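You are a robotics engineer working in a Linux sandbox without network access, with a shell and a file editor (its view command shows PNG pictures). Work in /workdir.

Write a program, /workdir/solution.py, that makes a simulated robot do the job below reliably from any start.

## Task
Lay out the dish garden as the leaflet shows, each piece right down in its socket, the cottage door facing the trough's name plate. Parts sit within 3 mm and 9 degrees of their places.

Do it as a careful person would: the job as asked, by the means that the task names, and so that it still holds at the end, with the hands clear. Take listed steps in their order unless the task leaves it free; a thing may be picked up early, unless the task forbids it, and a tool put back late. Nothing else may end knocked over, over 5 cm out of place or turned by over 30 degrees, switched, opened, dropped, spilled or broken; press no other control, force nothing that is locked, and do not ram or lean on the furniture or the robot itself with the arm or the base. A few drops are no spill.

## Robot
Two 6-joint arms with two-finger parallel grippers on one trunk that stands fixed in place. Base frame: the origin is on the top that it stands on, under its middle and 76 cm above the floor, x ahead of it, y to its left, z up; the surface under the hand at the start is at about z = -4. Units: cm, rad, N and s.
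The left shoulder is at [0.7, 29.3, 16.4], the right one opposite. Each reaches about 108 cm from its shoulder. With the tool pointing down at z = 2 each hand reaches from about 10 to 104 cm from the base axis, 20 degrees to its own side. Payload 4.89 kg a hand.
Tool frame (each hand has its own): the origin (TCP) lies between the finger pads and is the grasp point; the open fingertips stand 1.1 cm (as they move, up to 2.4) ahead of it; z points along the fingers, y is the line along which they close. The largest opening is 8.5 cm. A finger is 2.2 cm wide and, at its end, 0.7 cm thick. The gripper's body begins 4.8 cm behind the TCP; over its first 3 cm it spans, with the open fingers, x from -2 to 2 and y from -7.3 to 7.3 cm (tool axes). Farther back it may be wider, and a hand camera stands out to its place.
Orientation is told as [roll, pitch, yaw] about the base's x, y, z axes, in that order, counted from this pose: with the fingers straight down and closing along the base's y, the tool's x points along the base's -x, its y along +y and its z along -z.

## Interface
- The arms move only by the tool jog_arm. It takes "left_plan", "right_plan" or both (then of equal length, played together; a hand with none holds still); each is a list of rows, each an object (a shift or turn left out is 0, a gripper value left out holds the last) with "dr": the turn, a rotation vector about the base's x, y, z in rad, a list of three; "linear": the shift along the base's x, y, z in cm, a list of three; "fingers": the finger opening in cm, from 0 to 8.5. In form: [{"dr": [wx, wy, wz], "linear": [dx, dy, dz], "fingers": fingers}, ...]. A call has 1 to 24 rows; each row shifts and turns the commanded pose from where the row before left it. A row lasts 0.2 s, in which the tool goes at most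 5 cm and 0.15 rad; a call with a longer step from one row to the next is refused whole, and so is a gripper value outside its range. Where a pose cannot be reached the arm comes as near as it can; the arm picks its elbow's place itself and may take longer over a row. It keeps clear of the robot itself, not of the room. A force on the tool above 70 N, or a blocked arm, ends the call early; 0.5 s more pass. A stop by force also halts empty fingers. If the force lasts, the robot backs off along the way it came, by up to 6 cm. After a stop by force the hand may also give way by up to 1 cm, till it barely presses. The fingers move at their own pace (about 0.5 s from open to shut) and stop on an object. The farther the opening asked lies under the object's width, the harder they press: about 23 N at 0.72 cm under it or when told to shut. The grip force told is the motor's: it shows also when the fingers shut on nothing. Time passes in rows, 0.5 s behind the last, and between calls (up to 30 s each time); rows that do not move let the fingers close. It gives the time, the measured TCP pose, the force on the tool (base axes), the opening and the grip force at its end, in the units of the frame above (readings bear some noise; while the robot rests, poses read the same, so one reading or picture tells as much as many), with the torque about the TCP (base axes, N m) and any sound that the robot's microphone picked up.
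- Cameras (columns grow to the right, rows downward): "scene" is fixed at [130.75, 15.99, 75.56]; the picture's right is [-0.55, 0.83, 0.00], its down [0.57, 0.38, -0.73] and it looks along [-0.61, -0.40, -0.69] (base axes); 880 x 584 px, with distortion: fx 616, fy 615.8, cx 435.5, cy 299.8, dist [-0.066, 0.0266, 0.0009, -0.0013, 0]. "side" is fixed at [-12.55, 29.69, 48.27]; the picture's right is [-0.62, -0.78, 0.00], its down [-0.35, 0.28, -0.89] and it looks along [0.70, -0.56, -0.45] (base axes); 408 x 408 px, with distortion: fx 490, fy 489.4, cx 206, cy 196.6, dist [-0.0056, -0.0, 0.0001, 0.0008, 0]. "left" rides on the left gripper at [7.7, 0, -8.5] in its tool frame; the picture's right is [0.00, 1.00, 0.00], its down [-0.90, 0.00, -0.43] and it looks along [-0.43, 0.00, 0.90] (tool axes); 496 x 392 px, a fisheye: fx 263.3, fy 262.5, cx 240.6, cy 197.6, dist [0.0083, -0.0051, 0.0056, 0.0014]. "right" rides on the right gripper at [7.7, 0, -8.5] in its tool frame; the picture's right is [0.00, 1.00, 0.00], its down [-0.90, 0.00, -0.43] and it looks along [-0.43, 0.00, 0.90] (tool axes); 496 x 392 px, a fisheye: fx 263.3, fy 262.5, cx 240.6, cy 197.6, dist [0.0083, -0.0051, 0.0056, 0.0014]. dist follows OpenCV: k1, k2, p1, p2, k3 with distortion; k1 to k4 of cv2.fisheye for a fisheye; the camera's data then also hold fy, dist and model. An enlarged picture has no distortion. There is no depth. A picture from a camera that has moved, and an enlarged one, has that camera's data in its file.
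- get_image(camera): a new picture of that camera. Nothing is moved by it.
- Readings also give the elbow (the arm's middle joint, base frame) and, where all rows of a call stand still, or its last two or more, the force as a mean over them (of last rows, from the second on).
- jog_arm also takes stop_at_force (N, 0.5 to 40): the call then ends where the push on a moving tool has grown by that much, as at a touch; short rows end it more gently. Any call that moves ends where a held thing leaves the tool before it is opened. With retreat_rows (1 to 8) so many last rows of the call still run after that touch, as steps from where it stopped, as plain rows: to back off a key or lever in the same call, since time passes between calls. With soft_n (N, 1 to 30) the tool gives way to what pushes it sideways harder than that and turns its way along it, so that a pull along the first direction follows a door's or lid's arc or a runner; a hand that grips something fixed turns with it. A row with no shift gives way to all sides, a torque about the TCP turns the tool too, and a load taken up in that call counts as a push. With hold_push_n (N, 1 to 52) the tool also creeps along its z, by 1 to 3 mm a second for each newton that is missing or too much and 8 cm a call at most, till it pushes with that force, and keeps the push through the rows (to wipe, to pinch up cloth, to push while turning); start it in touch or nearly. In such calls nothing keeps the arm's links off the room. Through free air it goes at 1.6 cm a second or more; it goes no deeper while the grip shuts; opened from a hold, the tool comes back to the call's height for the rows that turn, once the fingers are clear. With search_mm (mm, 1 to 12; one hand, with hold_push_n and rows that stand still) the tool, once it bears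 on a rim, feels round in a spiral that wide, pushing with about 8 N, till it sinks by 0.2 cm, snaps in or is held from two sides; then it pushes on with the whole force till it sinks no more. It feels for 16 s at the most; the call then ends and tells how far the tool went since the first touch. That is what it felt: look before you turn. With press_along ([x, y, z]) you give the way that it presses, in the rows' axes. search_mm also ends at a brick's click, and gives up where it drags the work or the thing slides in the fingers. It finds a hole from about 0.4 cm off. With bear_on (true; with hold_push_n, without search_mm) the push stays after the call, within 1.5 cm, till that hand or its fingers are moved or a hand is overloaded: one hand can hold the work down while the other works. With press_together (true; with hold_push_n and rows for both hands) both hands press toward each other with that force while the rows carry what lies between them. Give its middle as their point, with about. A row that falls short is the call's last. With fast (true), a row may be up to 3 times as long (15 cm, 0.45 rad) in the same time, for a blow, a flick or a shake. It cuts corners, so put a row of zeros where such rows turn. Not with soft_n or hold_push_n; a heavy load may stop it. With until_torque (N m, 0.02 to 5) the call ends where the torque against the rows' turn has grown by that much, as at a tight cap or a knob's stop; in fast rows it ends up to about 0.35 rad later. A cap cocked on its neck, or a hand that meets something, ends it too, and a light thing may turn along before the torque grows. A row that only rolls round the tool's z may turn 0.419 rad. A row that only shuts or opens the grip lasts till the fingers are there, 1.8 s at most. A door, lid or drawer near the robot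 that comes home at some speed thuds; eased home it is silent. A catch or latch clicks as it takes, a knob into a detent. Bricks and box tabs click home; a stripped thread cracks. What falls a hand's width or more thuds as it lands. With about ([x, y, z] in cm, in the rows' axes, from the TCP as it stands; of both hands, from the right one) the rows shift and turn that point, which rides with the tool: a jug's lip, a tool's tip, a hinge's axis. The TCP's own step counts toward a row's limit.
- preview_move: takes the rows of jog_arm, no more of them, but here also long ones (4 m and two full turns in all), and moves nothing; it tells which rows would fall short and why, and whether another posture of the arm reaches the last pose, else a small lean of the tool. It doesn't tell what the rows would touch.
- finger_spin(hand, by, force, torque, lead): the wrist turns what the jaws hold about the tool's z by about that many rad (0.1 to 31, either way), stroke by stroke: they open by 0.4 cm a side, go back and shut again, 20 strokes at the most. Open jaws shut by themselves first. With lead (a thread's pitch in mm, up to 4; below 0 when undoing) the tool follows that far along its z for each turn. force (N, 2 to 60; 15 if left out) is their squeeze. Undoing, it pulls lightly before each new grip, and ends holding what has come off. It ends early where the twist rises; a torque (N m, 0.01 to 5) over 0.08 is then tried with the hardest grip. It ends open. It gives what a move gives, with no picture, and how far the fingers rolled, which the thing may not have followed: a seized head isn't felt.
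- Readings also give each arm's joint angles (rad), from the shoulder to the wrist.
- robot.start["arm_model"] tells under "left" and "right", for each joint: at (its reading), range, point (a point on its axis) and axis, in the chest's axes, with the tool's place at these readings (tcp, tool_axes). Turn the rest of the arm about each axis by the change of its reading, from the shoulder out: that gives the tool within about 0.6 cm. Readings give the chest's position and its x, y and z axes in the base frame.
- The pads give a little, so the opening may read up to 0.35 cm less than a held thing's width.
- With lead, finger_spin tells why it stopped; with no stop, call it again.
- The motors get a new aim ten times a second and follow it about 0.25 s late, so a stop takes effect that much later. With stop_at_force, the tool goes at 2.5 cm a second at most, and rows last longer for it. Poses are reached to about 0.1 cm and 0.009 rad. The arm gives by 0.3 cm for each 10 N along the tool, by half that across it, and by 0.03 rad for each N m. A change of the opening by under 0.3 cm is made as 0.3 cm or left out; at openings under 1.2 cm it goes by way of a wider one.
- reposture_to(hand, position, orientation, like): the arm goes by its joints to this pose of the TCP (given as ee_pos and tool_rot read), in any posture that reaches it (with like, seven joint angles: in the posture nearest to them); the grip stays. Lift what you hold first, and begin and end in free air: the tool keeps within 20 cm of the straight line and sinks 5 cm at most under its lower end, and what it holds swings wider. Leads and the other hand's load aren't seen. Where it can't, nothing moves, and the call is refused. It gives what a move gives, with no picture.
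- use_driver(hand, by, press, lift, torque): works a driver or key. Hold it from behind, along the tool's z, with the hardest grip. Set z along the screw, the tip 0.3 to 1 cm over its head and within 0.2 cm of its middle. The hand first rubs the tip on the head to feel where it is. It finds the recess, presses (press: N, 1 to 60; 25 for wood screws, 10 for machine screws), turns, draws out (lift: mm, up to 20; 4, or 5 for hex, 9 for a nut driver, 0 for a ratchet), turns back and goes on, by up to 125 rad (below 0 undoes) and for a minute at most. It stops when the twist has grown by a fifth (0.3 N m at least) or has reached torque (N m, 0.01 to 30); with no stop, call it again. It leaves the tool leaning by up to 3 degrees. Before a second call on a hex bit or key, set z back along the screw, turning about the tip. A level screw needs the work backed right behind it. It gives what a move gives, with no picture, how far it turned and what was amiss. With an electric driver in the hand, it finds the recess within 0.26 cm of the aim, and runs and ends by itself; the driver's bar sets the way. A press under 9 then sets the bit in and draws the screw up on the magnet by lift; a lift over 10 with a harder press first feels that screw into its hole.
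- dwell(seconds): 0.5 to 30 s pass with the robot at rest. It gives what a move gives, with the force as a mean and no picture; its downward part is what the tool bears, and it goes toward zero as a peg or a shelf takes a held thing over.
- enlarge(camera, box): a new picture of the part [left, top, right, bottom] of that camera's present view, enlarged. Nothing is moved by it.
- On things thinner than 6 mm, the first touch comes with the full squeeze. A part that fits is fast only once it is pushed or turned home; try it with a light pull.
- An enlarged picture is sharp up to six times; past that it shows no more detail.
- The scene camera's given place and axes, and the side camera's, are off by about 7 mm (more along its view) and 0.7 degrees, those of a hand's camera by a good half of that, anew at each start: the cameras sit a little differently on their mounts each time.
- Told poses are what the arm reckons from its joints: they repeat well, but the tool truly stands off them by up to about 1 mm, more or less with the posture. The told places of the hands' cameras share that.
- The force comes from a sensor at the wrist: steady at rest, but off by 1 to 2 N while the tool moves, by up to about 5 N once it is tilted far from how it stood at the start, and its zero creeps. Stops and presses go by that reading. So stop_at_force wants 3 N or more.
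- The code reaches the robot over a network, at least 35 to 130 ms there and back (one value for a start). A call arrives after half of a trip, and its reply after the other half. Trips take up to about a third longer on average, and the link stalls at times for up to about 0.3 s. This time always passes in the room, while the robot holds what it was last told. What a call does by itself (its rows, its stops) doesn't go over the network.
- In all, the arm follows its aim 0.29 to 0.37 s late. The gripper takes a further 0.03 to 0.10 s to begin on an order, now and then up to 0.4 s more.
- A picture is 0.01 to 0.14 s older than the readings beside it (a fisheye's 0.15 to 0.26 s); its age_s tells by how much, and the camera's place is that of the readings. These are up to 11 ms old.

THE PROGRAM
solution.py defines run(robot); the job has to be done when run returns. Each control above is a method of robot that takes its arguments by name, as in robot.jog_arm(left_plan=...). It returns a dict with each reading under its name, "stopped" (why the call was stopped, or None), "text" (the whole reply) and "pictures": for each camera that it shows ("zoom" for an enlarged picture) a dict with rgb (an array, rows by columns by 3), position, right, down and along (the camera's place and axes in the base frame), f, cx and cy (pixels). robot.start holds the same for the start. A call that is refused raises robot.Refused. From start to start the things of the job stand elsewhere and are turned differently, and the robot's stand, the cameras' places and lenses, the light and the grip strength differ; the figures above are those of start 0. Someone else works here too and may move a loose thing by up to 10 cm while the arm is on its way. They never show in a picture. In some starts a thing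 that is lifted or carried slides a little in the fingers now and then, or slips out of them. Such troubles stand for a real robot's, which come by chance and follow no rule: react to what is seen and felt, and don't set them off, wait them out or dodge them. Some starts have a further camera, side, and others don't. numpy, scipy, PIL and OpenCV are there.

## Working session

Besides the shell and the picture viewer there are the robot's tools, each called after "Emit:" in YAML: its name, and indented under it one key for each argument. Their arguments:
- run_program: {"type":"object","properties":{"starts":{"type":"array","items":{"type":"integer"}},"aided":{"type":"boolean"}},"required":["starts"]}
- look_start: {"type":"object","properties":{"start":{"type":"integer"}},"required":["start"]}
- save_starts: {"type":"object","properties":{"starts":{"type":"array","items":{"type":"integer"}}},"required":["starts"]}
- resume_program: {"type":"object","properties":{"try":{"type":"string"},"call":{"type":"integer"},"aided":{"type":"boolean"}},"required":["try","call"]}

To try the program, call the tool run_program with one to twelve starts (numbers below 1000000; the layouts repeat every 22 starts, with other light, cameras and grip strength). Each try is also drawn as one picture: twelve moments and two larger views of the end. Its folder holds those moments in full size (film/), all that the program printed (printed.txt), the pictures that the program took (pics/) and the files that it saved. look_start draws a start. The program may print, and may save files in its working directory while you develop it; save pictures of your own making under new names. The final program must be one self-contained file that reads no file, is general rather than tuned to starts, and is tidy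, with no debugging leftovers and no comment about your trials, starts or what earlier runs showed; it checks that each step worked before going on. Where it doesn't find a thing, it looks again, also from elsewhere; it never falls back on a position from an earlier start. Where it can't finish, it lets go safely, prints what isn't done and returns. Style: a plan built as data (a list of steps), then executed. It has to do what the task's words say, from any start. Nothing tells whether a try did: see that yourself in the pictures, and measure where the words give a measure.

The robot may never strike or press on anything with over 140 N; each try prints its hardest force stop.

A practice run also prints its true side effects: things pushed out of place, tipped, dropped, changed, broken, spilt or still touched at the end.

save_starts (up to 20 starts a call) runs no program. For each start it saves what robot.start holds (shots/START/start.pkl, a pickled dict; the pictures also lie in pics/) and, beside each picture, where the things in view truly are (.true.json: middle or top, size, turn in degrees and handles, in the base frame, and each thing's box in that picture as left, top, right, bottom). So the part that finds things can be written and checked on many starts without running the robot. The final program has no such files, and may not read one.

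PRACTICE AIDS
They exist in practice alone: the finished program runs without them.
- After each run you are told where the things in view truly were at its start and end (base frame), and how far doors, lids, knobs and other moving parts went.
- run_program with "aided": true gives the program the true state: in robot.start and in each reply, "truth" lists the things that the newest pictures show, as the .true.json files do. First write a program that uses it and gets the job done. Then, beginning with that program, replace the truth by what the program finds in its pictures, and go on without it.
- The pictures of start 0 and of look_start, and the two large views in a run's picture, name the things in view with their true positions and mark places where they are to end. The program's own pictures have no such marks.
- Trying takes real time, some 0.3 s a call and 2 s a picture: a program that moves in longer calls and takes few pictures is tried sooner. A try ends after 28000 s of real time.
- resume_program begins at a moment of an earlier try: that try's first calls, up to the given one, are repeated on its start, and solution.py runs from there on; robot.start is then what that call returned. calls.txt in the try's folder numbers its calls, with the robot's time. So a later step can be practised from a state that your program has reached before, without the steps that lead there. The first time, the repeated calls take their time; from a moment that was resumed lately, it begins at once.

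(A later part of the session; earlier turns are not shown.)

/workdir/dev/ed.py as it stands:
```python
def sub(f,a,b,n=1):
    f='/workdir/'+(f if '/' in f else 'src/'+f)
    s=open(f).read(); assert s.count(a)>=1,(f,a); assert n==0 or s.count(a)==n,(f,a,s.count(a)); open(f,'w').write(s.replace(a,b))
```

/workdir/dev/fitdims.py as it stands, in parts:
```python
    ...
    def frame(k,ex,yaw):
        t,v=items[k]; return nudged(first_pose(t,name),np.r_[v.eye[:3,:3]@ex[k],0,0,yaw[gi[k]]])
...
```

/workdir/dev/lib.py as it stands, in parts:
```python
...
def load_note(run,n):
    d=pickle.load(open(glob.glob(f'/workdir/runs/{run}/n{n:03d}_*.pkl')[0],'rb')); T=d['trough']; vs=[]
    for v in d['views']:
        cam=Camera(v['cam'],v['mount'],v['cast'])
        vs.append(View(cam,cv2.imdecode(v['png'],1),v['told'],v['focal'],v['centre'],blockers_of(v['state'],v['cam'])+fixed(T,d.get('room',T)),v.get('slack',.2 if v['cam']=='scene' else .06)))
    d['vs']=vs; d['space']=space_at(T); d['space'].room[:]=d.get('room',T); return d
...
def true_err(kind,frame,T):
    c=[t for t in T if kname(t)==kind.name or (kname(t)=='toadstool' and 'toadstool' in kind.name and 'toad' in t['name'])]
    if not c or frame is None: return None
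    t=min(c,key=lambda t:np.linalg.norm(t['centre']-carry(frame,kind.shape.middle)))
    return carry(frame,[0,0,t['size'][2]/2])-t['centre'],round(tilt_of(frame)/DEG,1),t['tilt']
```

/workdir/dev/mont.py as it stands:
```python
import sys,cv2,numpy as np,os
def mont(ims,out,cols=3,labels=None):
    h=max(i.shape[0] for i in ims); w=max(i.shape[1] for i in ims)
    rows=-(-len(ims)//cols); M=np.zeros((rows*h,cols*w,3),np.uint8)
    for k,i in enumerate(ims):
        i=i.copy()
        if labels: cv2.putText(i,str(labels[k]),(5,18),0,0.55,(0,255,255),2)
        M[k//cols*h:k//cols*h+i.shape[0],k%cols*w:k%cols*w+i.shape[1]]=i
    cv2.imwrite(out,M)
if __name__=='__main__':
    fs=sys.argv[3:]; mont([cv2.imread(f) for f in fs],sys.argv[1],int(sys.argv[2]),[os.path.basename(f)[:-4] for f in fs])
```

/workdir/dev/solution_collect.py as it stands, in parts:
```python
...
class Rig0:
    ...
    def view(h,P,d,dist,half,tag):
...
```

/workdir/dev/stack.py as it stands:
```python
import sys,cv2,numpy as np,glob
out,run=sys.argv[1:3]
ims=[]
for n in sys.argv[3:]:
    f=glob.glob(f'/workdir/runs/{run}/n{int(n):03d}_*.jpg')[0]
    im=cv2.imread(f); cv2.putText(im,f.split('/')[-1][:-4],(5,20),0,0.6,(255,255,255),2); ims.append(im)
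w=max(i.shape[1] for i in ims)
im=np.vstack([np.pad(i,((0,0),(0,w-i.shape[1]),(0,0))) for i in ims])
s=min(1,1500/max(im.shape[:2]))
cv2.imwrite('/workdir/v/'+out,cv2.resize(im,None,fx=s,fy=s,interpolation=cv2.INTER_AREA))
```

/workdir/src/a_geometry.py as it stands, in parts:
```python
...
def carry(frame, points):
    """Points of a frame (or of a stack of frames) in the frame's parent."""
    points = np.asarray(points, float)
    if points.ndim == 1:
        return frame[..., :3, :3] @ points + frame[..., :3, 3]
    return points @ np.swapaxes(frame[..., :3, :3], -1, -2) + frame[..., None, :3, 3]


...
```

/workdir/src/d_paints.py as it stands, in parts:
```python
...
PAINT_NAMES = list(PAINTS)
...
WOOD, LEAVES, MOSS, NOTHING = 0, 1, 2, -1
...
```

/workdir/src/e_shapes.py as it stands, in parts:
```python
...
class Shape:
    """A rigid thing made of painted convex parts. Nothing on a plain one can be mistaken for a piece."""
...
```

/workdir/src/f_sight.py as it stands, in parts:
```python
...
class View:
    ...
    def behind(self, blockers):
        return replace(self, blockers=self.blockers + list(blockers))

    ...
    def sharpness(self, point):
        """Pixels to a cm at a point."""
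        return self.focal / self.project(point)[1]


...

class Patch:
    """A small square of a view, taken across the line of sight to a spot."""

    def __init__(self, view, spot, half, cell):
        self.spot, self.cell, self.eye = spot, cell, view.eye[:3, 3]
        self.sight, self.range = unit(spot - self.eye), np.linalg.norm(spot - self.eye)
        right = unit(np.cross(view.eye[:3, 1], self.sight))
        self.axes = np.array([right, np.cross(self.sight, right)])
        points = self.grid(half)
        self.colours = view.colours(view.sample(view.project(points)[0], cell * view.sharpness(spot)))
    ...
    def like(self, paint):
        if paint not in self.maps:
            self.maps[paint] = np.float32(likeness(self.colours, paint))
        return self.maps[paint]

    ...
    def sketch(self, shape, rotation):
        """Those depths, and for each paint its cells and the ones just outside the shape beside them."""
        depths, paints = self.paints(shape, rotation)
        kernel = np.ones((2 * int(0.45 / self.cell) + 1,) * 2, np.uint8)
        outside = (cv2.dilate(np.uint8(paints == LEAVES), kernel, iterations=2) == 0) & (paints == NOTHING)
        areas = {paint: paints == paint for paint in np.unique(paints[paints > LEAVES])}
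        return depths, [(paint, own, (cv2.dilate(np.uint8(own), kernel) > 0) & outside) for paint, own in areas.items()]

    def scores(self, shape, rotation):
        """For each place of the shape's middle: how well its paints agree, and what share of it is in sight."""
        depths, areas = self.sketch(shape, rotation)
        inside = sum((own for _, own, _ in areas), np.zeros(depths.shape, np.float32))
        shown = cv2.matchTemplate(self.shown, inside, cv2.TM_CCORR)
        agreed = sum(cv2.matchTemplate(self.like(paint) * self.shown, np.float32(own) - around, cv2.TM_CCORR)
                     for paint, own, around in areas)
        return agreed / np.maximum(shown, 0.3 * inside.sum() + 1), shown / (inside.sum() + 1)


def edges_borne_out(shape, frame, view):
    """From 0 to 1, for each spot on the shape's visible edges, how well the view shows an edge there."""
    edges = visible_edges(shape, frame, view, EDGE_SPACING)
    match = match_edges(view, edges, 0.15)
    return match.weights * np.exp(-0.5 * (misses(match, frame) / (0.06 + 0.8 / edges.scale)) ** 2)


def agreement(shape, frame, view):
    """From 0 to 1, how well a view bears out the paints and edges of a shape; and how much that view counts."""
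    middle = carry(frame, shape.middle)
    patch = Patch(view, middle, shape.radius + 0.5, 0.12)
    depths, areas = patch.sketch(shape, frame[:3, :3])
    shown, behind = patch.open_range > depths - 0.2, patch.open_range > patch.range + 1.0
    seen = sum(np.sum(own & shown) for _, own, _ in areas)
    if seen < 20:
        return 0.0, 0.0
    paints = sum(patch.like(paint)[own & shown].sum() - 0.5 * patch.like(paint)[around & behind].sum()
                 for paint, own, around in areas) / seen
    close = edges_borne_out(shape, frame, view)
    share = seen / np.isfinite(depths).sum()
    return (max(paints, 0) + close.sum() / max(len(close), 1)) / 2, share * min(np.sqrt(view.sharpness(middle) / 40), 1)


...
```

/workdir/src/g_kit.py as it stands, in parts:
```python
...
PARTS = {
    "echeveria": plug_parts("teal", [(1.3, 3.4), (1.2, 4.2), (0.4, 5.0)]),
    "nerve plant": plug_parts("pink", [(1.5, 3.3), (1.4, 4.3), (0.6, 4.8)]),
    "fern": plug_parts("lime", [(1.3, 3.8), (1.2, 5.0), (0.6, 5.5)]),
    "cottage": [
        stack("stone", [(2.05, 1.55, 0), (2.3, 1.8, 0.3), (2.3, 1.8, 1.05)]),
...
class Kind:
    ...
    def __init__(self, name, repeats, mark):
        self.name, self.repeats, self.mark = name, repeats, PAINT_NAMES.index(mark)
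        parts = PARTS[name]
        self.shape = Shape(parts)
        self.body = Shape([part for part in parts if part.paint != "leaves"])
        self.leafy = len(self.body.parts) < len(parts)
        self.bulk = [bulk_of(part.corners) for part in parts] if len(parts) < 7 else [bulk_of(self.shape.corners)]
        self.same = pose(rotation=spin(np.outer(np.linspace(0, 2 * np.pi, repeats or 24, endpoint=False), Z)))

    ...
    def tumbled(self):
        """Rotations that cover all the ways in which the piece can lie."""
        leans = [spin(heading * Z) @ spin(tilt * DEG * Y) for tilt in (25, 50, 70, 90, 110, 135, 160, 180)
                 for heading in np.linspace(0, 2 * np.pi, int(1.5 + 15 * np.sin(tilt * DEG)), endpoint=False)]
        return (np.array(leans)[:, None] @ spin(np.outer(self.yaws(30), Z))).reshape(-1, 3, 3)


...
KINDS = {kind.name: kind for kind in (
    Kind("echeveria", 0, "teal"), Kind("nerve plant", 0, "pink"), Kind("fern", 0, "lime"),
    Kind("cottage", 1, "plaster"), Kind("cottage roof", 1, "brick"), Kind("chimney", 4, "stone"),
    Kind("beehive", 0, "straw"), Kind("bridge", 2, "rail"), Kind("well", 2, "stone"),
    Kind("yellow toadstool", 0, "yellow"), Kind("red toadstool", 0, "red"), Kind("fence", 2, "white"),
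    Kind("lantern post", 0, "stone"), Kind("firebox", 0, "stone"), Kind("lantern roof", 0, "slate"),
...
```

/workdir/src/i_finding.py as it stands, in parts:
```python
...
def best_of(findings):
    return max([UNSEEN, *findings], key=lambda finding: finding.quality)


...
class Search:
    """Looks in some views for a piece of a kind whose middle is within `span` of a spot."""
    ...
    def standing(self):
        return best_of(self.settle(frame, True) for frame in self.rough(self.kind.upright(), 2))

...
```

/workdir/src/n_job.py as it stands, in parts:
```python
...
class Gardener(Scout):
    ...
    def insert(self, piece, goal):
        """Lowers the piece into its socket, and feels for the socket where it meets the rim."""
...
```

```bash
cd /workdir; grep -n "nerve" runs/020_start48/out.txt | cut -c1-200 | head -20; grep -n "fern" runs/020_start55/out.txt | cut -c1-200 | head; cat src/e_shapes.py; python dev/stack.py b.jpg 020_start48 27 35 38; python dev/stack.py c.jpg 020_start55 19 21
```

```text
17: 17 t59 c30 found nerve plant q 0.82 foot [ 28.87 -10.38  -2.9 ] tilt 85.8 yaw 37  | TRUE err [-0.15 -0.38  0.08] tilt 85 yaw 83.0 foot -5.1
27: 27 t165 c69 study nerve plant q 0.50 foot [ 30.79 -10.02  -3.98] tilt 0.0 yaw 29 S | TRUE err [-0.66 -0.31  1.27] tilt 85 yaw 83.0 foot -5.1
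28: 28 t165 c69 found nerve plant q 0.82 foot [ 28.97 -10.14  -2.85] tilt 84.9 yaw -11  | TRUE err [-0.05 -0.11  0.17] tilt 85 yaw 83.0 foot -5.1
29: 29 t189 c78 study nerve plant q 0.53 foot [30.79 -9.95 -3.97] tilt 0.0 yaw 18 S | TRUE err [-0.66 -0.24  1.28] tilt 85 yaw 83.0 foot -5.1
30: 30 t189 c78 found nerve plant q 0.82 foot [ 28.98 -10.16  -2.84] tilt 85.7 yaw -5  | TRUE err [-0.04 -0.14  0.15] tilt 85 yaw 83.0 foot -5.1
31: 31 t215 c87 study nerve plant q 0.55 foot [30.71 -9.94 -3.97] tilt 0.0 yaw -20 S | TRUE err [-0.73 -0.23  1.28] tilt 85 yaw 83.0 foot -5.1
32: 32 t226 c95 found nerve plant q 0.82 foot [ 28.87 -10.38  -2.9 ] tilt 85.6 yaw 35  | TRUE err [-0.15 -0.38  0.08] tilt 85 yaw 83.0 foot -5.1 REG [('track', 0.93)]
33: 33 t253 c104 study nerve plant q 0.60 foot [30.76 -9.95 -3.98] tilt 0.0 yaw 16 S | TRUE err [-0.69 -0.24  1.27] tilt 85 yaw 83.0 foot -5.1
34: 34 t253 c104 move nerve plant right seat w2.40 cost 1.6 tilts 30/30 cam low tip-foot [ 0.23 -0.23  2.33] 
35: 35 t261 c108 confirm nerve plant q 0.48 foot [ 30.81 -10.09  -3.97] tilt 0.0 yaw 8 S True | TRUE err [-0.64 -0.38  1.28] tilt 85 yaw 83.0 foot -5.1
36: 36 t261 c108 move nerve plant right seat w2.40 cost 1.5 tilts 30/30 cam low tip-foot [ 0.45 -0.26  1.98] 
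38: 38 t284 c120 sight nerve plant q 0.41 foot [-5.75 -5.43  1.56] tilt 2.6 yaw -120  moved [0.23 0.07 0.04] 2.76 | TRUE err [0.8  0.74 1.21] tilt 82 yaw -67.0 foot 0.3 REG [('track', 0.83), ('r', 0.7
43: 42 t300 c129 sight nerve plant q 0.47 foot [-5.99 -5.33  1.47] tilt 0.9 yaw -120  moved [0.08 0.05 0.02] 0.70 | TRUE err [0.94 0.85 1.02] tilt 73 yaw -82.0 foot 0.0 REG [('r', 0.75, [0.01, -0.0]),
46: 44 t318 c133 SETBACK nerve plant it slipped out of the fingers 
47: 45 t341 c144 study nerve plant q 0.74 foot [-13.66  24.89  -2.89] tilt 84.8 yaw -137  | TRUE err [-0.1   0.07  0.13] tilt 85 yaw -38.0 foot -5.1
48: 46 t341 c144 move nerve plant left seat w2.40 cost 2.3 tilts 45/40 cam low tip-foot [0.2  0.01 2.37] 
49: 47 t354 c149 confirm nerve plant q 0.82 foot [-13.72  24.97  -2.87] tilt 85.1 yaw -136  True | TRUE err [-0.15  0.15  0.14] tilt 85 yaw -38.0 foot -5.1
50: 48 t354 c149 move nerve plant left seat w2.40 cost 1.9 tilts 45/40 cam low tip-foot [0.2  0.01 2.37] 
52: 50 t377 c161 sight nerve plant q 0.86 foot [-6.13 -5.29  1.48] tilt 2.1 yaw -2  moved [-0.06  0.23  0.01] 1.87 | TRUE err [-0.18 -0.07 -0.07] tilt 2 yaw 18.0 foot 1.5 REG [('track', 0.93), ('l', 0
54: 52 t388 c168 check nerve plant q 0.69 foot [-6.03 -5.48 -0.59] tilt 0.1 yaw -0  off [ 0.   -0.    0.01] | TRUE err [-0.17 -0.06 -0.04] tilt 0 yaw 18.0 foot -0.6 REG [('track', 0.91), ('s', 0.91, [
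18: 18 t48 c27 found fern q 0.50 foot [27.85  4.69 -2.99] tilt 55.6 yaw 60  | TRUE err [0.02 0.03 1.48] tilt 86 yaw -40.0 foot -5.4
19: 19 t89 c36 study fern q 0.51 foot [28.21  5.04 -3.16] tilt 33.1 yaw 122  | TRUE err [-0.95 -0.11  2.11] tilt 86 yaw -40.0 foot -5.4
20: 20 t89 c36 found fern q 0.70 foot [27.35  4.18 -2.71] tilt 95.7 yaw -137  | TRUE err [ 0.07 -0.25 -0.21] tilt 86 yaw -40.0 foot -5.4
21: 21 t107 c44 study fern q 0.47 foot [28.49  5.75 -3.98] tilt 0.0 yaw -14 S | TRUE err [-0.58 -1.01  1.77] tilt 86 yaw -40.0 foot -5.4
22: 22 t107 c44 found fern q 0.75 foot [27.48  4.27 -2.86] tilt 87.9 yaw 125  | TRUE err [ 0.11 -0.08  0.05] tilt 86 yaw -40.0 foot -5.4
23: 23 t122 c50 study fern q 0.78 foot [27.53  4.34 -2.88] tilt 85.5 yaw 79  | TRUE err [ 0.13 -0.    0.15] tilt 86 yaw -40.0 foot -5.4
24: 24 t122 c50 move fern right fetch w2.40 cost 3.0 tilts 40/40 cam up tip-foot [ 0.18 -0.42  2.12] 
25: 25 t141 c54 confirm fern q 0.85 foot [27.54  4.25 -2.85] tilt 86.3 yaw 86  True | TRUE err [ 0.15 -0.09  0.13] tilt 86 yaw -40.0 foot -5.4
26: 26 t141 c54 move fern right fetch w2.40 cost 2.9 tilts 40/40 cam up tip-foot [ 0.18 -0.42  2.12] 
28: 28 t179 c71 study fern q 0.80 foot [-12.68  25.52  -2.92] tilt 86.5 yaw 146  | TRUE err [0.11 0.08 0.07] tilt 86 yaw 99.0 foot -5.4
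# ---------------------------------------------------------------- shapes

Part = namedtuple("Part", "paint corners")


def lathe(paint, profile, at=(0, 0), sides=24):
    """A convex part turned about an upright axis; the profile lists (radius, z)."""
    angles = np.arange(sides) * 2 * np.pi / sides
    return Part(paint, np.array([[at[0] + r * np.cos(a), at[1] + r * np.sin(a), z] for r, z in profile for a in angles]))


def stack(paint, profile, at=(0, 0)):
    """A convex part through level rectangles; the profile lists (half length, half width, z)."""
    return Part(paint, np.array([[at[0] + i * x, at[1] + j * y, z] for x, y, z in profile for i in (-1, 1) for j in (-1, 1)]))


def cuboid(paint, xs, ys, zs):
    return Part(paint, np.array([[x, y, z] for x in xs for y in ys for z in zs], float))


def arch(paint, half_span, ys, zs, rise, segments=6):
    """A bowed beam along x, as a row of convex parts; zs are its bottom and top at the ends."""
    xs = np.linspace(-half_span, half_span, segments + 1)
    return [Part(paint, np.array([[x, y, z + rise * (1 - (x / half_span) ** 2)] for x in ends for y in ys for z in zs]))
            for ends in zip(xs, xs[1:])]


class Shape:
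    """A rigid thing made of painted convex parts. Nothing on a plain one can be mistaken for a piece."""

    def __init__(self, parts, plain=False):
        self.parts, self.plain = parts, plain
        self.corners = np.vstack([part.corners for part in parts])
        planes, ends, faces, first = [], [], [], 0
        for part in parts:
            hull = ConvexHull(part.corners)
            planes.append(hull.equations[np.unique(hull.equations.round(4) + 0.0, axis=0, return_index=True)[1]])
            face, corner = np.nonzero(hull.neighbors > np.arange(len(hull.neighbors))[:, None])
            pair = np.stack([hull.equations[face], hull.equations[hull.neighbors[face, corner]]], axis=1)
            bent = np.sum(pair[:, 0, :3] * pair[:, 1, :3], axis=1) < 0.9999
            ends.append(first + hull.simplices[face[:, None], (corner[:, None] + [1, 2]) % 3][bent])
            faces.append(pair[bent])
            first += len(part.corners)
        self.planes = np.vstack(planes).astype(np.float32)
        self.bounds = np.cumsum([0] + [len(group) for group in planes])
        self.ends, self.faces = np.vstack(ends), np.vstack(faces)
        self.sharp = np.sum(self.faces[:, 0, :3] * self.faces[:, 1, :3], axis=1) < np.cos(0.45)
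        self.paints = np.array([PAINT_NAMES.index(part.paint) for part in parts] + [NOTHING])
        self.middle = (self.corners.min(0) + self.corners.max(0)) / 2
        self.radius = np.linalg.norm(self.corners - self.middle, axis=1).max()

    def cast(self, origin, rays, swell=0.0):
        """How far each ray goes till it meets the shape, and the part that it meets (-1 for none)."""
        slope = self.planes[:, :3] @ rays.T.astype(np.float32)
        slope[slope == 0] = 1e-9
        reach = (swell - self.planes[:, 3] - self.planes[:, :3] @ origin).astype(np.float32)[:, None] / slope
        enters, leaves = np.where(slope < 0, reach, 0), np.where(slope > 0, reach, np.inf)
        spans = list(zip(self.bounds, self.bounds[1:]))
        enter = np.array([enters[a:b].max(0) for a, b in spans])
        enter[enter >= np.array([leaves[a:b].min(0) for a, b in spans])] = np.inf
        depth = enter.min(0)
        return depth, np.where(np.isfinite(depth), enter.argmin(0), -1)

    def normals(self, points, parts):
        """Outward normals at points on the surface of these parts."""
        heights = points @ self.planes[:, :3].T + self.planes[:, 3]
        index = np.arange(len(self.planes))
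        own = (index >= self.bounds[parts, None]) & (index < self.bounds[parts + 1, None])
        return self.planes[np.where(own, heights, -np.inf).argmax(1), :3]

    def distance(self, points):
        """About the signed distance of points from the shape; never more than the true one."""
        heights = self.planes[:, :3] @ points.reshape(-1, 3).T.astype(np.float32) + self.planes[:, 3:]
        nearest = np.min([heights[a:b].max(0) for a, b in zip(self.bounds, self.bounds[1:])], axis=0)
        return nearest.reshape(points.shape[:-1])

    def outline(self, eye, spacing):
        """Points on the creases and contours that face the eye, and the directions of their edges."""
        facing = self.faces[..., :3] @ eye + self.faces[..., 3] > 0
        ends = self.corners[self.ends[np.where(self.sharp, facing.any(1), facing[:, 0] != facing[:, 1])]]
        spans = ends[:, 1] - ends[:, 0]
        total = np.cumsum(np.linalg.norm(spans, axis=1))
        along = np.arange(spacing / 2, total[-1], spacing)
        which = np.searchsorted(total, along)
        return ends[which, 1] - (total[which] - along)[:, None] * unit(spans[which]), unit(spans[which])
```

View /workdir/v/b.jpg

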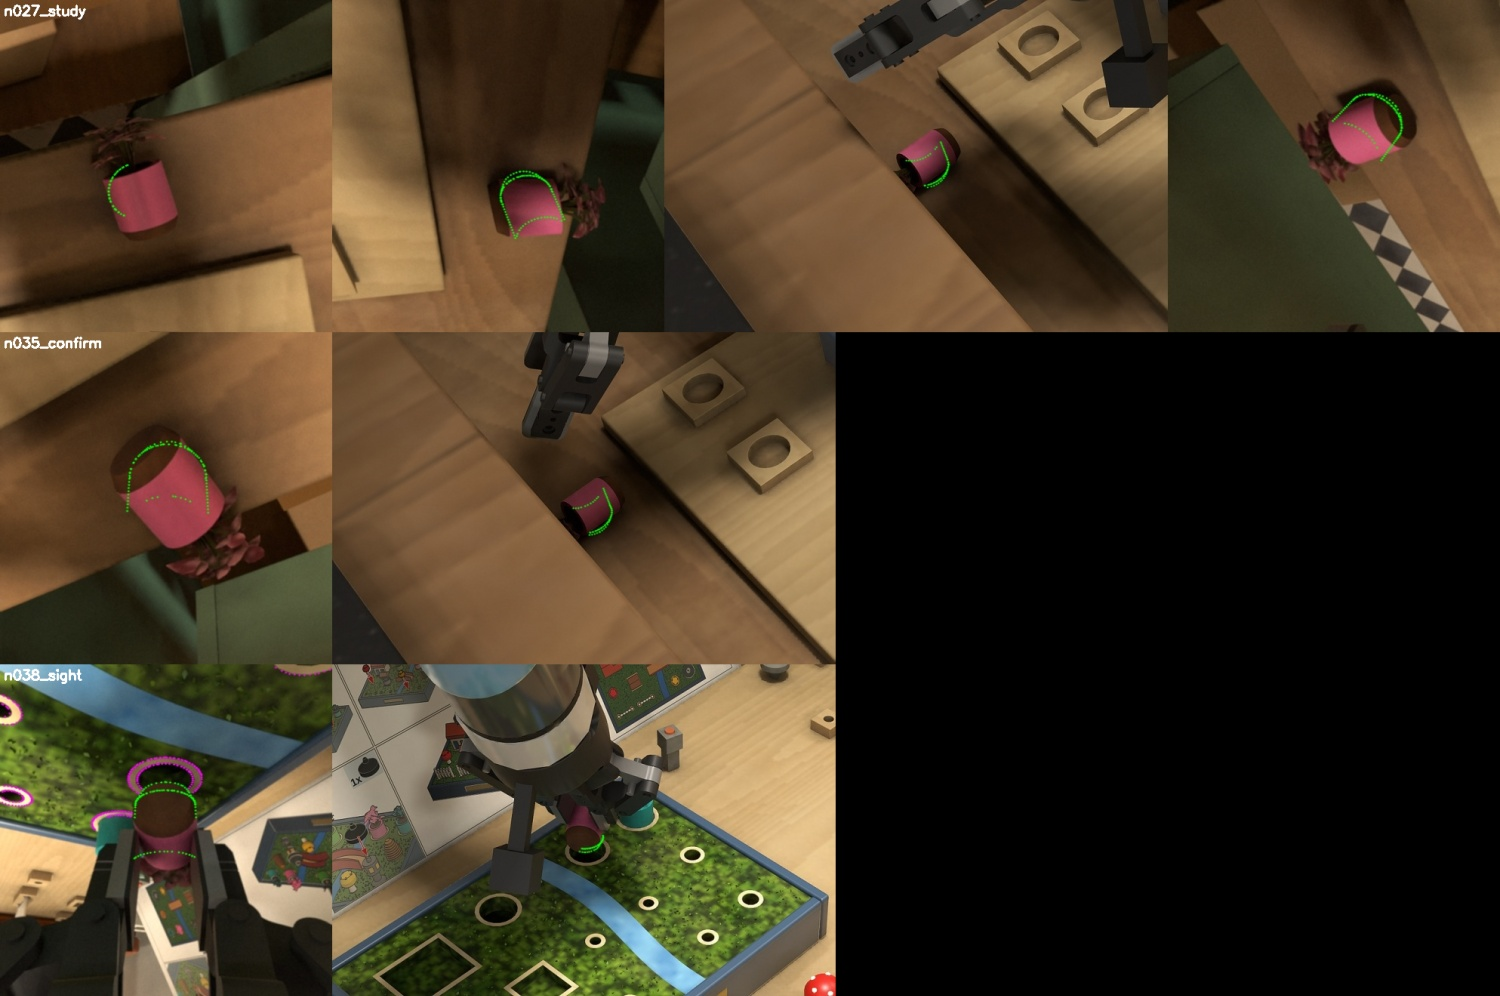

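```bash
cd /workdir; grep -nE "check (nerve|fern|eche)" runs/020_start46/out.txt | cut -c1-100; python dev/stack.py b.jpg 020_start46 $(grep -E "(check|confirm) (nerve|fern|eche)" runs/020_start46/out.txt | awk '{print $1}' | head -6)
```

```text
31: 31 t216 c86 check echeveria q 0.88 foot [-10.8   -5.53  -0.65] tilt 0.3 yaw -0  off [ 0.02  0.05
38: 38 t264 c109 check nerve plant q 0.93 foot [-6.05 -5.48 -0.58] tilt 0.2 yaw -0  off [-0.03  0.  
45: 45 t300 c130 check fern q 0.86 foot [ 1.96 -5.49 -0.59] tilt 0.1 yaw -0  off [-0.02  0.01  0.01]
```

View /workdir/v/b.jpg

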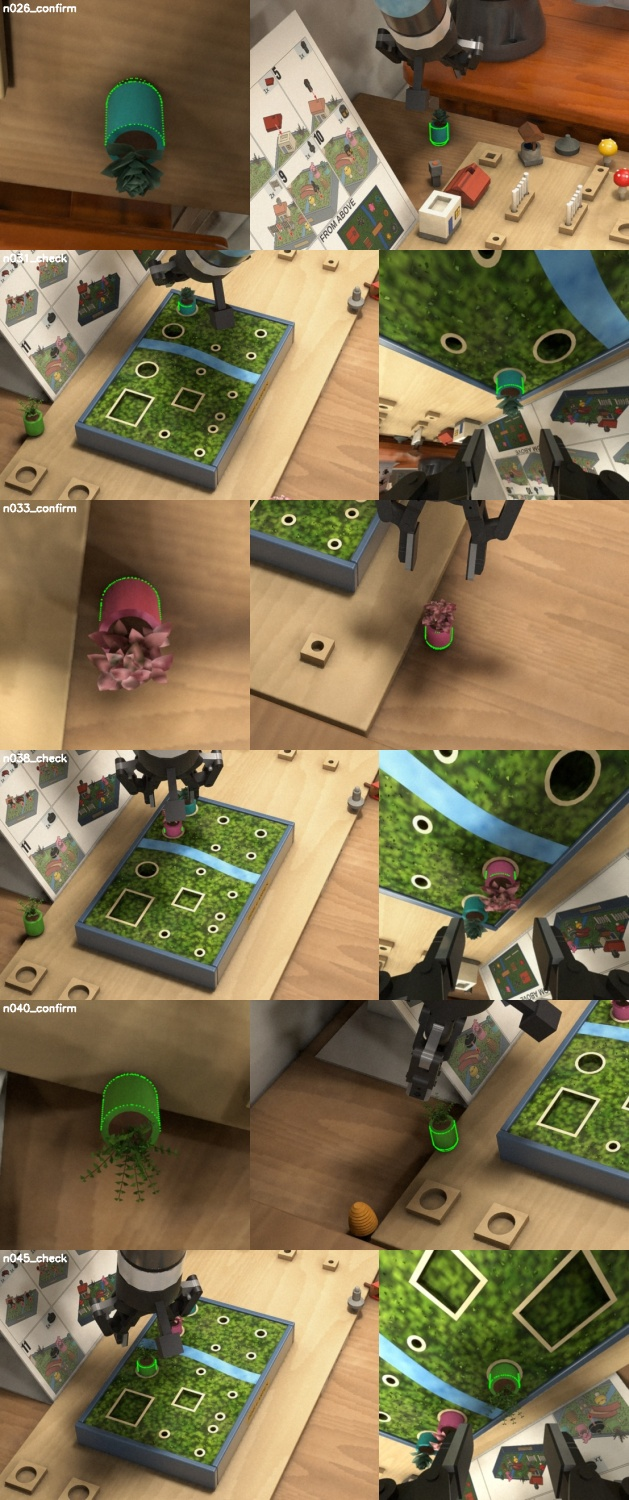

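```bash
cd /workdir; cp -r src snap/src_06; cat dev/ed.py; cat > dev/t53.py <<'E'
# replay every study note; compare with the truth
exec(open('/workdir/dev/lib.py').read())
import re
only=sys.argv[2] if len(sys.argv)>2 else '.'
bad=tot=0; t0=time.time()
for run in sorted(sum((glob.glob('/workdir/runs/'+t+'_*') for t in sys.argv[1].split(',')),[])):
    for line in open(run+'/out.txt'):
        m=re.match(r' *(\d+) t\d+ c\d+ (study) (.*?) q (\S+) .* tilt (\S+) yaw .*TRUE err \[(.*?)\] tilt (\S+)',line)
        if not m or not re.search(only,m[3]): continue
        d=load_note(os.path.basename(run),int(m[1])); name=m[3]; k=KINDS[name]; sp=d['space']; TT=d['truth'].get('things',[])
        e0=np.linalg.norm(np.array(m[6].split(),float))
        vs=[v.behind([(KINDS[kk].shape,f) for kk,f,s in d['pieces'] if f is not None and (kk!=name or np.linalg.norm(f[:3,3]-d['frame'][:3,3])>5)]) for v in d['vs']]
        spot=carry(d['frame'],k.shape.middle)
        S=Search(k,vs,spot,2.6,sp); b=best_of([S.standing(),S.tumbled()])
        e=true_err(k,b.frame,TT)
        ok=e is not None and np.linalg.norm(e[0])<.6 and abs(e[1]-e[2])<10
        tot+=e0<3; bad+=(not ok) and e0<3
        if not ok or b.quality<.6 or e0>.6: print(os.path.basename(run),m[1],name,'was',m[4],m[5],f'err {e0:.1f} now q {b.quality:.2f}',e,'OK' if ok else 'BAD' if e0<3 else 'absent',flush=True)
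print(bad,tot,time.time()-t0)
E
python dev/t53.py 018,020 'eche|nerve|fern'
```

```text
def sub(f,a,b,n=1):
    f='/workdir/'+(f if '/' in f else 'src/'+f)
    s=open(f).read(); assert s.count(a)>=1,(f,a); assert n==0 or s.count(a)==n,(f,a,s.count(a)); open(f,'w').write(s.replace(a,b))
020_start48 27 nerve plant was 0.50 0.0 err 1.5 now q 0.81 (array([-0.02, -0.11,  0.22]), np.float64(84.1), 85) OK
020_start48 29 nerve plant was 0.53 0.0 err 1.5 now q 0.82 (array([-0.01, -0.14,  0.22]), np.float64(84.4), 85) OK
020_start48 31 nerve plant was 0.55 0.0 err 1.5 now q 0.81 (array([-0.04, -0.12,  0.23]), np.float64(84.1), 85) OK
020_start48 33 nerve plant was 0.60 0.0 err 1.5 now q 0.62 (array([-0.7 , -0.18,  1.27]), np.float64(0.0), 85) BAD
020_start54 20 nerve plant was 0.79 0.0 err 1.2 now q 0.78 (array([-0.7 , -0.03,  0.95]), np.float64(0.0), 87) BAD
020_start54 172 nerve plant was 0.44 0.0 err 1.3 now q 0.43 (array([0.62, 0.5 , 1.05]), np.float64(0.0), 73) BAD
020_start55 19 fern was 0.51 33.1 err 2.3 now q 0.70 (array([ 0.07, -0.09,  0.14]), np.float64(87.4), 86) OK
020_start55 21 fern was 0.47 0.0 err 2.1 now q 0.72 (array([ 0.14, -0.02,  0.13]), np.float64(86.2), 86) OK
020_start55 23 fern was 0.78 85.5 err 0.2 now q 0.56 (array([-1.13, -0.74,  1.6 ]), np.float64(18.5), 86) BAD
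020_start62 18 echeveria was 0.61 0.0 err 0.2 now q 0.59 (array([ 0.1 , -0.14,  0.  ]), np.float64(0.0), 0) OK
4 49 37.94987154006958
```

```bash
cd /workdir; python - <<'E'
import sys; sys.path.insert(0,'dev')
from ed import sub
sub('e_shapes.py','''    """A rigid thing made of painted convex parts. Nothing on a plain one can be mistaken for a piece."""

    def __init__(self, parts, plain=False):
        self.parts, self.plain = parts, plain
''','''    """A rigid thing made of painted convex parts, of which `mark` is the telltale paint.

    Nothing on a plain one can be mistaken for a piece.
    """

    def __init__(self, parts, mark=WOOD, plain=False):
        self.parts, self.mark, self.plain = parts, mark, plain
''')
sub('g_kit.py','''        self.name, self.repeats, self.mark = name, repeats, PAINT_NAMES.index(mark)
        parts = PARTS[name]
        self.shape = Shape(parts)
''','''        self.name, self.repeats, self.mark = name, repeats, PAINT_NAMES.index(mark)
        parts = PARTS[name]
        self.shape = Shape(parts, self.mark)
''')
sub('f_sight.py','''        """Those depths, and for each paint its cells and the ones just outside the shape beside them."""
''','''        """Those depths, the cells of leaves, and for each paint its cells and the ones just outside beside them."""
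''')
sub('f_sight.py','''        outside = (cv2.dilate(np.uint8(paints == LEAVES), kernel, iterations=2) == 0) & (paints == NOTHING)
        areas = {paint: paints == paint for paint in np.unique(paints[paints > LEAVES])}
        return depths, [(paint, own, (cv2.dilate(np.uint8(own), kernel) > 0) & outside) for paint, own in areas.items()]
''','''        leaves = paints == LEAVES
        outside = (cv2.dilate(np.uint8(leaves), kernel, iterations=2) == 0) & (paints == NOTHING)
        areas = [(paint, paints == paint) for paint in np.unique(paints[paints > LEAVES])]
        return depths, leaves, [(paint, own, (cv2.dilate(np.uint8(own), kernel) > 0) & outside) for paint, own in areas]

    def misplaced(self, shape):
        """For each cell, how much more of a pot's paint it shows than leaves would."""
        return self.like(shape.mark) - POT_IN_LEAVES
''')
sub('f_sight.py','''        depths, areas = self.sketch(shape, rotation)
        inside = sum((own for _, own, _ in areas), np.zeros(depths.shape, np.float32))
        shown = cv2.matchTemplate(self.shown, inside, cv2.TM_CCORR)
''','''        depths, leaves, areas = self.sketch(shape, rotation)
        inside = sum((own for _, own, _ in areas), np.zeros(depths.shape, np.float32))
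        shown = cv2.matchTemplate(self.shown, inside, cv2.TM_CCORR)
        if leaves.any():
            shown += np.maximum(cv2.matchTemplate(self.misplaced(shape) * self.shown, np.float32(leaves), cv2.TM_CCORR), 0)
''')
sub('f_sight.py','''        return agreed / np.maximum(shown, 0.3 * inside.sum() + 1), shown / (inside.sum() + 1)
''','''        return agreed / np.maximum(shown, 0.3 * inside.sum() + 1), shown / (inside.sum() + leaves.sum() + 1)
''')
sub('f_sight.py','''    depths, areas = patch.sketch(shape, frame[:3, :3])
''','''    depths, leaves, areas = patch.sketch(shape, frame[:3, :3])
''')
sub('f_sight.py','''    seen = sum(np.sum(own & shown) for _, own, _ in areas)
    if seen < 20:
        return 0.0, 0.0
    paints = sum(patch.like(paint)[own & shown].sum() - 0.5 * patch.like(paint)[around & behind].sum()
                 for paint, own, around in areas) / seen
    close = edges_borne_out(shape, frame, view)
    share = seen / np.isfinite(depths).sum()
    return (max(paints, 0) + close.sum() / max(len(close), 1)) / 2, share * min(np.sqrt(view.sharpness(middle) / 40), 1)
''','''    painted = sum(np.sum(own & shown) for _, own, _ in areas)
    seen = painted + max(patch.misplaced(shape)[leaves & shown].sum(), 0)
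    if seen < 20:
        return 0.0, 0.0
    paints = sum(patch.like(paint)[own & shown].sum() - 0.5 * patch.like(paint)[around & behind].sum()
                 for paint, own, around in areas)
    close = edges_borne_out(shape, frame, view)
    share = seen / np.isfinite(depths).sum()
    agreed = (max(paints, 0) + painted * close.sum() / max(len(close), 1)) / (2 * seen)
    return agreed, share * min(np.sqrt(view.sharpness(middle) / 40), 1)
''')
sub('f_sight.py','''class Patch:
''','''POT_IN_LEAVES = 0.3


class Patch:
''')
E
grep -n "Shape(" src/*.py | grep -v "^src/e_"; python dev/t53.py 018,020 'eche|nerve|fern'
```

```text
src/g_kit.py:128:        self.shape = Shape(parts, self.mark)
src/g_kit.py:129:        self.body = Shape([part for part in parts if part.paint != "leaves"])
src/g_kit.py:170:        self.shape = self.body = Shape([lathe("wood", [(width / 2, 0), (width / 2, height)])])
src/h_bench.py:31:    return Shape([Part("wood", carry(solid.frame, signs * solid.half)) for solid in solids], plain)
src/h_bench.py:39:RINGS = Shape(ring_parts())
src/h_bench.py:42:LINK_SHAPES = [Shape([hull_of(balls[k:k + 4]) for k in range(0, len(balls) - 1, 3)]) for balls in LINK_BALLS]
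src/h_bench.py:51:    return Shape(finger + [Part("wood", part.corners * [1, -1, 1]) for part in finger])
src/h_bench.py:63:HAND_SHAPE = Shape([hull_of(BODY_BALLS)])
018_start0 19 nerve plant was 0.93 0.0 err 0.2 now q 0.44 (array([ 2.76,  1.71, -2.24]), np.float64(146.0), 0) BAD
018_start14 19 nerve plant was 0.94 0.0 err 0.3 now q 0.58 (array([ 1.6 , -2.81,  1.09]), np.float64(161.0), 0) BAD
018_start17 19 nerve plant was 0.92 0.0 err 0.3 now q 0.36 (array([-2.69, -1.36,  2.01]), np.float64(128.9), 0) BAD
018_start17 20 fern was 0.76 0.0 err 0.2 now q 0.00 None BAD
018_start21 19 nerve plant was 0.73 0.0 err 0.1 now q 0.59 (array([0.07, 0.22, 0.24]), np.float64(12.8), 0) BAD
018_start5 20 fern was 0.79 0.0 err 0.1 now q 0.28 (array([-0.06, -1.52, -1.77]), np.float64(95.4), 0) BAD
018_start8 19 nerve plant was 0.94 0.0 err 0.3 now q 0.00 None BAD
018_start8 20 fern was 0.63 0.0 err 0.1 now q 0.52 (array([0.67, 0.25, 0.86]), np.float64(20.7), 0) BAD
020_start48 19 fern was 0.78 0.0 err 0.2 now q 0.00 None BAD
020_start48 27 nerve plant was 0.50 0.0 err 1.5 now q 0.80 (array([-0.03, -0.04,  0.36]), np.float64(84.4), 85) OK
020_start48 29 nerve plant was 0.53 0.0 err 1.5 now q 0.65 (array([-1.01,  0.95,  0.52]), np.float64(80.1), 85) BAD
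020_start48 31 nerve plant was 0.55 0.0 err 1.5 now q 0.81 (array([-0.1 , -0.09,  0.22]), np.float64(86.4), 85) OK
020_start48 33 nerve plant was 0.60 0.0 err 1.5 now q 0.79 (array([-0.02, -0.08,  0.31]), np.float64(84.1), 85) OK
020_start50 20 fern was 0.81 0.0 err 0.2 now q 0.00 None BAD
020_start53 19 nerve plant was 0.93 0.0 err 0.2 now q 0.00 None BAD
020_start53 20 fern was 0.80 0.0 err 0.2 now q 0.00 None BAD
020_start54 19 echeveria was 0.81 0.0 err 0.2 now q 0.00 None BAD
020_start54 20 nerve plant was 0.79 0.0 err 1.2 now q 0.80 (array([ 0.02,  0.05, -0.18]), np.float64(86.9), 87) OK
020_start54 172 nerve plant was 0.44 0.0 err 1.3 now q 0.00 None BAD
020_start55 19 fern was 0.51 33.1 err 2.3 now q 0.68 (array([ 0.12, -0.15,  0.12]), np.float64(86.7), 86) OK
020_start55 21 fern was 0.47 0.0 err 2.1 now q 0.68 (array([ 0.11, -0.18,  0.05]), np.float64(86.7), 86) OK
020_start57 20 fern was 0.80 0.0 err 0.2 now q 0.00 None BAD
020_start59 20 fern was 0.86 0.0 err 0.2 now q 0.00 None BAD
020_start60 20 fern was 0.88 0.0 err 0.2 now q 0.47 (array([ 2.06,  2.47, -2.43]), np.float64(163.8), 0) BAD
020_start62 18 echeveria was 0.61 0.0 err 0.2 now q 0.59 (array([1.42, 0.27, 1.23]), np.float64(28.6), 0) BAD
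020_start63 20 nerve plant was 0.95 0.0 err 0.2 now q 0.00 None BAD
020_start64 20 fern was 0.91 0.0 err 0.1 now q 0.76 (array([0.04, 0.48, 0.68]), np.float64(21.5), 0) BAD
21 49 32.39047336578369
```

```bash
cd /workdir; python - <<'E'
import sys; sys.path.insert(0,'dev')
from ed import sub
sub('f_sight.py','shown / (inside.sum() + leaves.sum() + 1)','np.minimum(shown / (inside.sum() + 1), 1)')
E
sed -n 25,45p src/h_bench.py; python dev/t53.py 018,020 'eche|nerve|fern'
```

```text
        parts += [stack(paint, [(a + grown, b + grown, z) for z in zs], (x, y)) for x, y, a, b in SQUARE_SOCKETS]
    return parts


def shape_of(solids, plain):
    signs = np.array([[i, j, k] for i in (-1, 1) for j in (-1, 1) for k in (-1, 1)])
    return Shape([Part("wood", carry(solid.frame, signs * solid.half)) for solid in solids], plain)


def hull_of(balls):
    ways = unit([[i, j, k] for i in (-1, 0, 1) for j in (-1, 0, 1) for k in (-1, 0, 1) if (i + j + k) % 2])
    return Part("wood", (balls[:, None, :3] + 1.15 * balls[:, None, 3:] * ways).reshape(-1, 3))


RINGS = Shape(ring_parts())
TRAY_SHAPE = shape_of(TRAY, True)
SCREENS = [shape_of([FURNITURE["leaflet"], FURNITURE["leaflet stand"]], False), shape_of([FURNITURE["counter"]], True)]
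LINK_SHAPES = [Shape([hull_of(balls[k:k + 4]) for k in range(0, len(balls) - 1, 3)]) for balls in LINK_BALLS]


@lru_cache(maxsize=None)
018_start0 19 nerve plant was 0.93 0.0 err 0.2 now q 0.40 (array([ 2.89,  0.9 , -2.27]), np.float64(136.6), 0) BAD
018_start14 19 nerve plant was 0.94 0.0 err 0.3 now q 0.58 (array([ 1.6 , -2.81,  1.09]), np.float64(161.0), 0) BAD
018_start17 19 nerve plant was 0.92 0.0 err 0.3 now q 0.36 (array([-2.69, -1.36,  2.01]), np.float64(128.9), 0) BAD
018_start17 20 fern was 0.76 0.0 err 0.2 now q 0.00 None BAD
018_start21 19 nerve plant was 0.73 0.0 err 0.1 now q 0.50 (array([-0.01,  0.12, -0.04]), np.float64(0.0), 0) OK
018_start5 20 fern was 0.79 0.0 err 0.1 now q 0.13 (array([ 0.01, -0.43,  0.05]), np.float64(0.0), 0) OK
018_start8 19 nerve plant was 0.94 0.0 err 0.3 now q 0.00 None BAD
018_start8 20 fern was 0.63 0.0 err 0.1 now q 0.52 (array([0.67, 0.25, 0.86]), np.float64(20.7), 0) BAD
020_start48 19 fern was 0.78 0.0 err 0.2 now q 0.00 None BAD
020_start48 27 nerve plant was 0.50 0.0 err 1.5 now q 0.80 (array([-0.03, -0.04,  0.36]), np.float64(84.4), 85) OK
020_start48 29 nerve plant was 0.53 0.0 err 1.5 now q 0.65 (array([-1.01,  0.95,  0.52]), np.float64(80.1), 85) BAD
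020_start48 31 nerve plant was 0.55 0.0 err 1.5 now q 0.65 (array([-1.05,  1.01,  0.58]), np.float64(79.3), 85) BAD
020_start48 33 nerve plant was 0.60 0.0 err 1.5 now q 0.79 (array([-0.02, -0.08,  0.31]), np.float64(84.1), 85) OK
020_start50 20 fern was 0.81 0.0 err 0.2 now q 0.00 None BAD
020_start53 19 nerve plant was 0.93 0.0 err 0.2 now q 0.00 None BAD
020_start53 20 fern was 0.80 0.0 err 0.2 now q 0.00 None BAD
020_start54 19 echeveria was 0.81 0.0 err 0.2 now q 0.00 None BAD
020_start54 20 nerve plant was 0.79 0.0 err 1.2 now q 0.42 (array([-0.74, -1.15,  0.95]), np.float64(0.0), 87) BAD
020_start54 172 nerve plant was 0.44 0.0 err 1.3 now q 0.00 None BAD
020_start55 19 fern was 0.51 33.1 err 2.3 now q 0.66 (array([0.23, 0.09, 0.69]), np.float64(85.0), 86) BAD
020_start55 21 fern was 0.47 0.0 err 2.1 now q 0.67 (array([ 0.11, -0.1 ,  0.28]), np.float64(85.9), 86) OK
020_start57 20 fern was 0.80 0.0 err 0.2 now q 0.00 None BAD
020_start59 20 fern was 0.86 0.0 err 0.2 now q 0.00 None BAD
020_start60 20 fern was 0.88 0.0 err 0.2 now q 0.47 (array([ 2.06,  2.47, -2.43]), np.float64(163.8), 0) BAD
020_start62 18 echeveria was 0.61 0.0 err 0.2 now q 0.45 (array([2.2 , 0.61, 1.2 ]), np.float64(0.0), 0) BAD
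020_start63 20 nerve plant was 0.95 0.0 err 0.2 now q 0.08 (array([-2.8 ,  2.24, -2.25]), np.float64(159.8), 0) BAD
21 49 31.90192151069641
```

```bash
cd /workdir; python - <<'E'
import sys; sys.path.insert(0,'dev')
from ed import sub
sub('h_bench.py','for solid in solids], plain)','for solid in solids], plain=plain)')
E
python dev/t53.py 018,020 'eche|nerve|fern'
```

```text
020_start48 27 nerve plant was 0.50 0.0 err 1.5 now q 0.80 (array([-0.02, -0.11,  0.21]), np.float64(84.1), 85) OK
020_start48 29 nerve plant was 0.53 0.0 err 1.5 now q 0.82 (array([-0.01, -0.14,  0.22]), np.float64(84.4), 85) OK
020_start48 31 nerve plant was 0.55 0.0 err 1.5 now q 0.81 (array([-0.04, -0.12,  0.23]), np.float64(84.1), 85) OK
020_start48 33 nerve plant was 0.60 0.0 err 1.5 now q 0.81 (array([-0.02, -0.11,  0.25]), np.float64(84.1), 85) OK
020_start54 20 nerve plant was 0.79 0.0 err 1.2 now q 0.34 (array([-0.7 , -0.06,  0.95]), np.float64(0.0), 87) BAD
020_start54 172 nerve plant was 0.44 0.0 err 1.3 now q 0.43 (array([0.62, 0.5 , 1.05]), np.float64(0.0), 73) BAD
020_start55 19 fern was 0.51 33.1 err 2.3 now q 0.70 (array([ 0.06, -0.08,  0.15]), np.float64(87.1), 86) OK
020_start55 21 fern was 0.47 0.0 err 2.1 now q 0.71 (array([ 0.14, -0.03,  0.12]), np.float64(86.3), 86) OK
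020_start62 18 echeveria was 0.61 0.0 err 0.2 now q 0.59 (array([ 0.1 , -0.14,  0.  ]), np.float64(0.0), 0) OK
2 49 38.45567297935486
```

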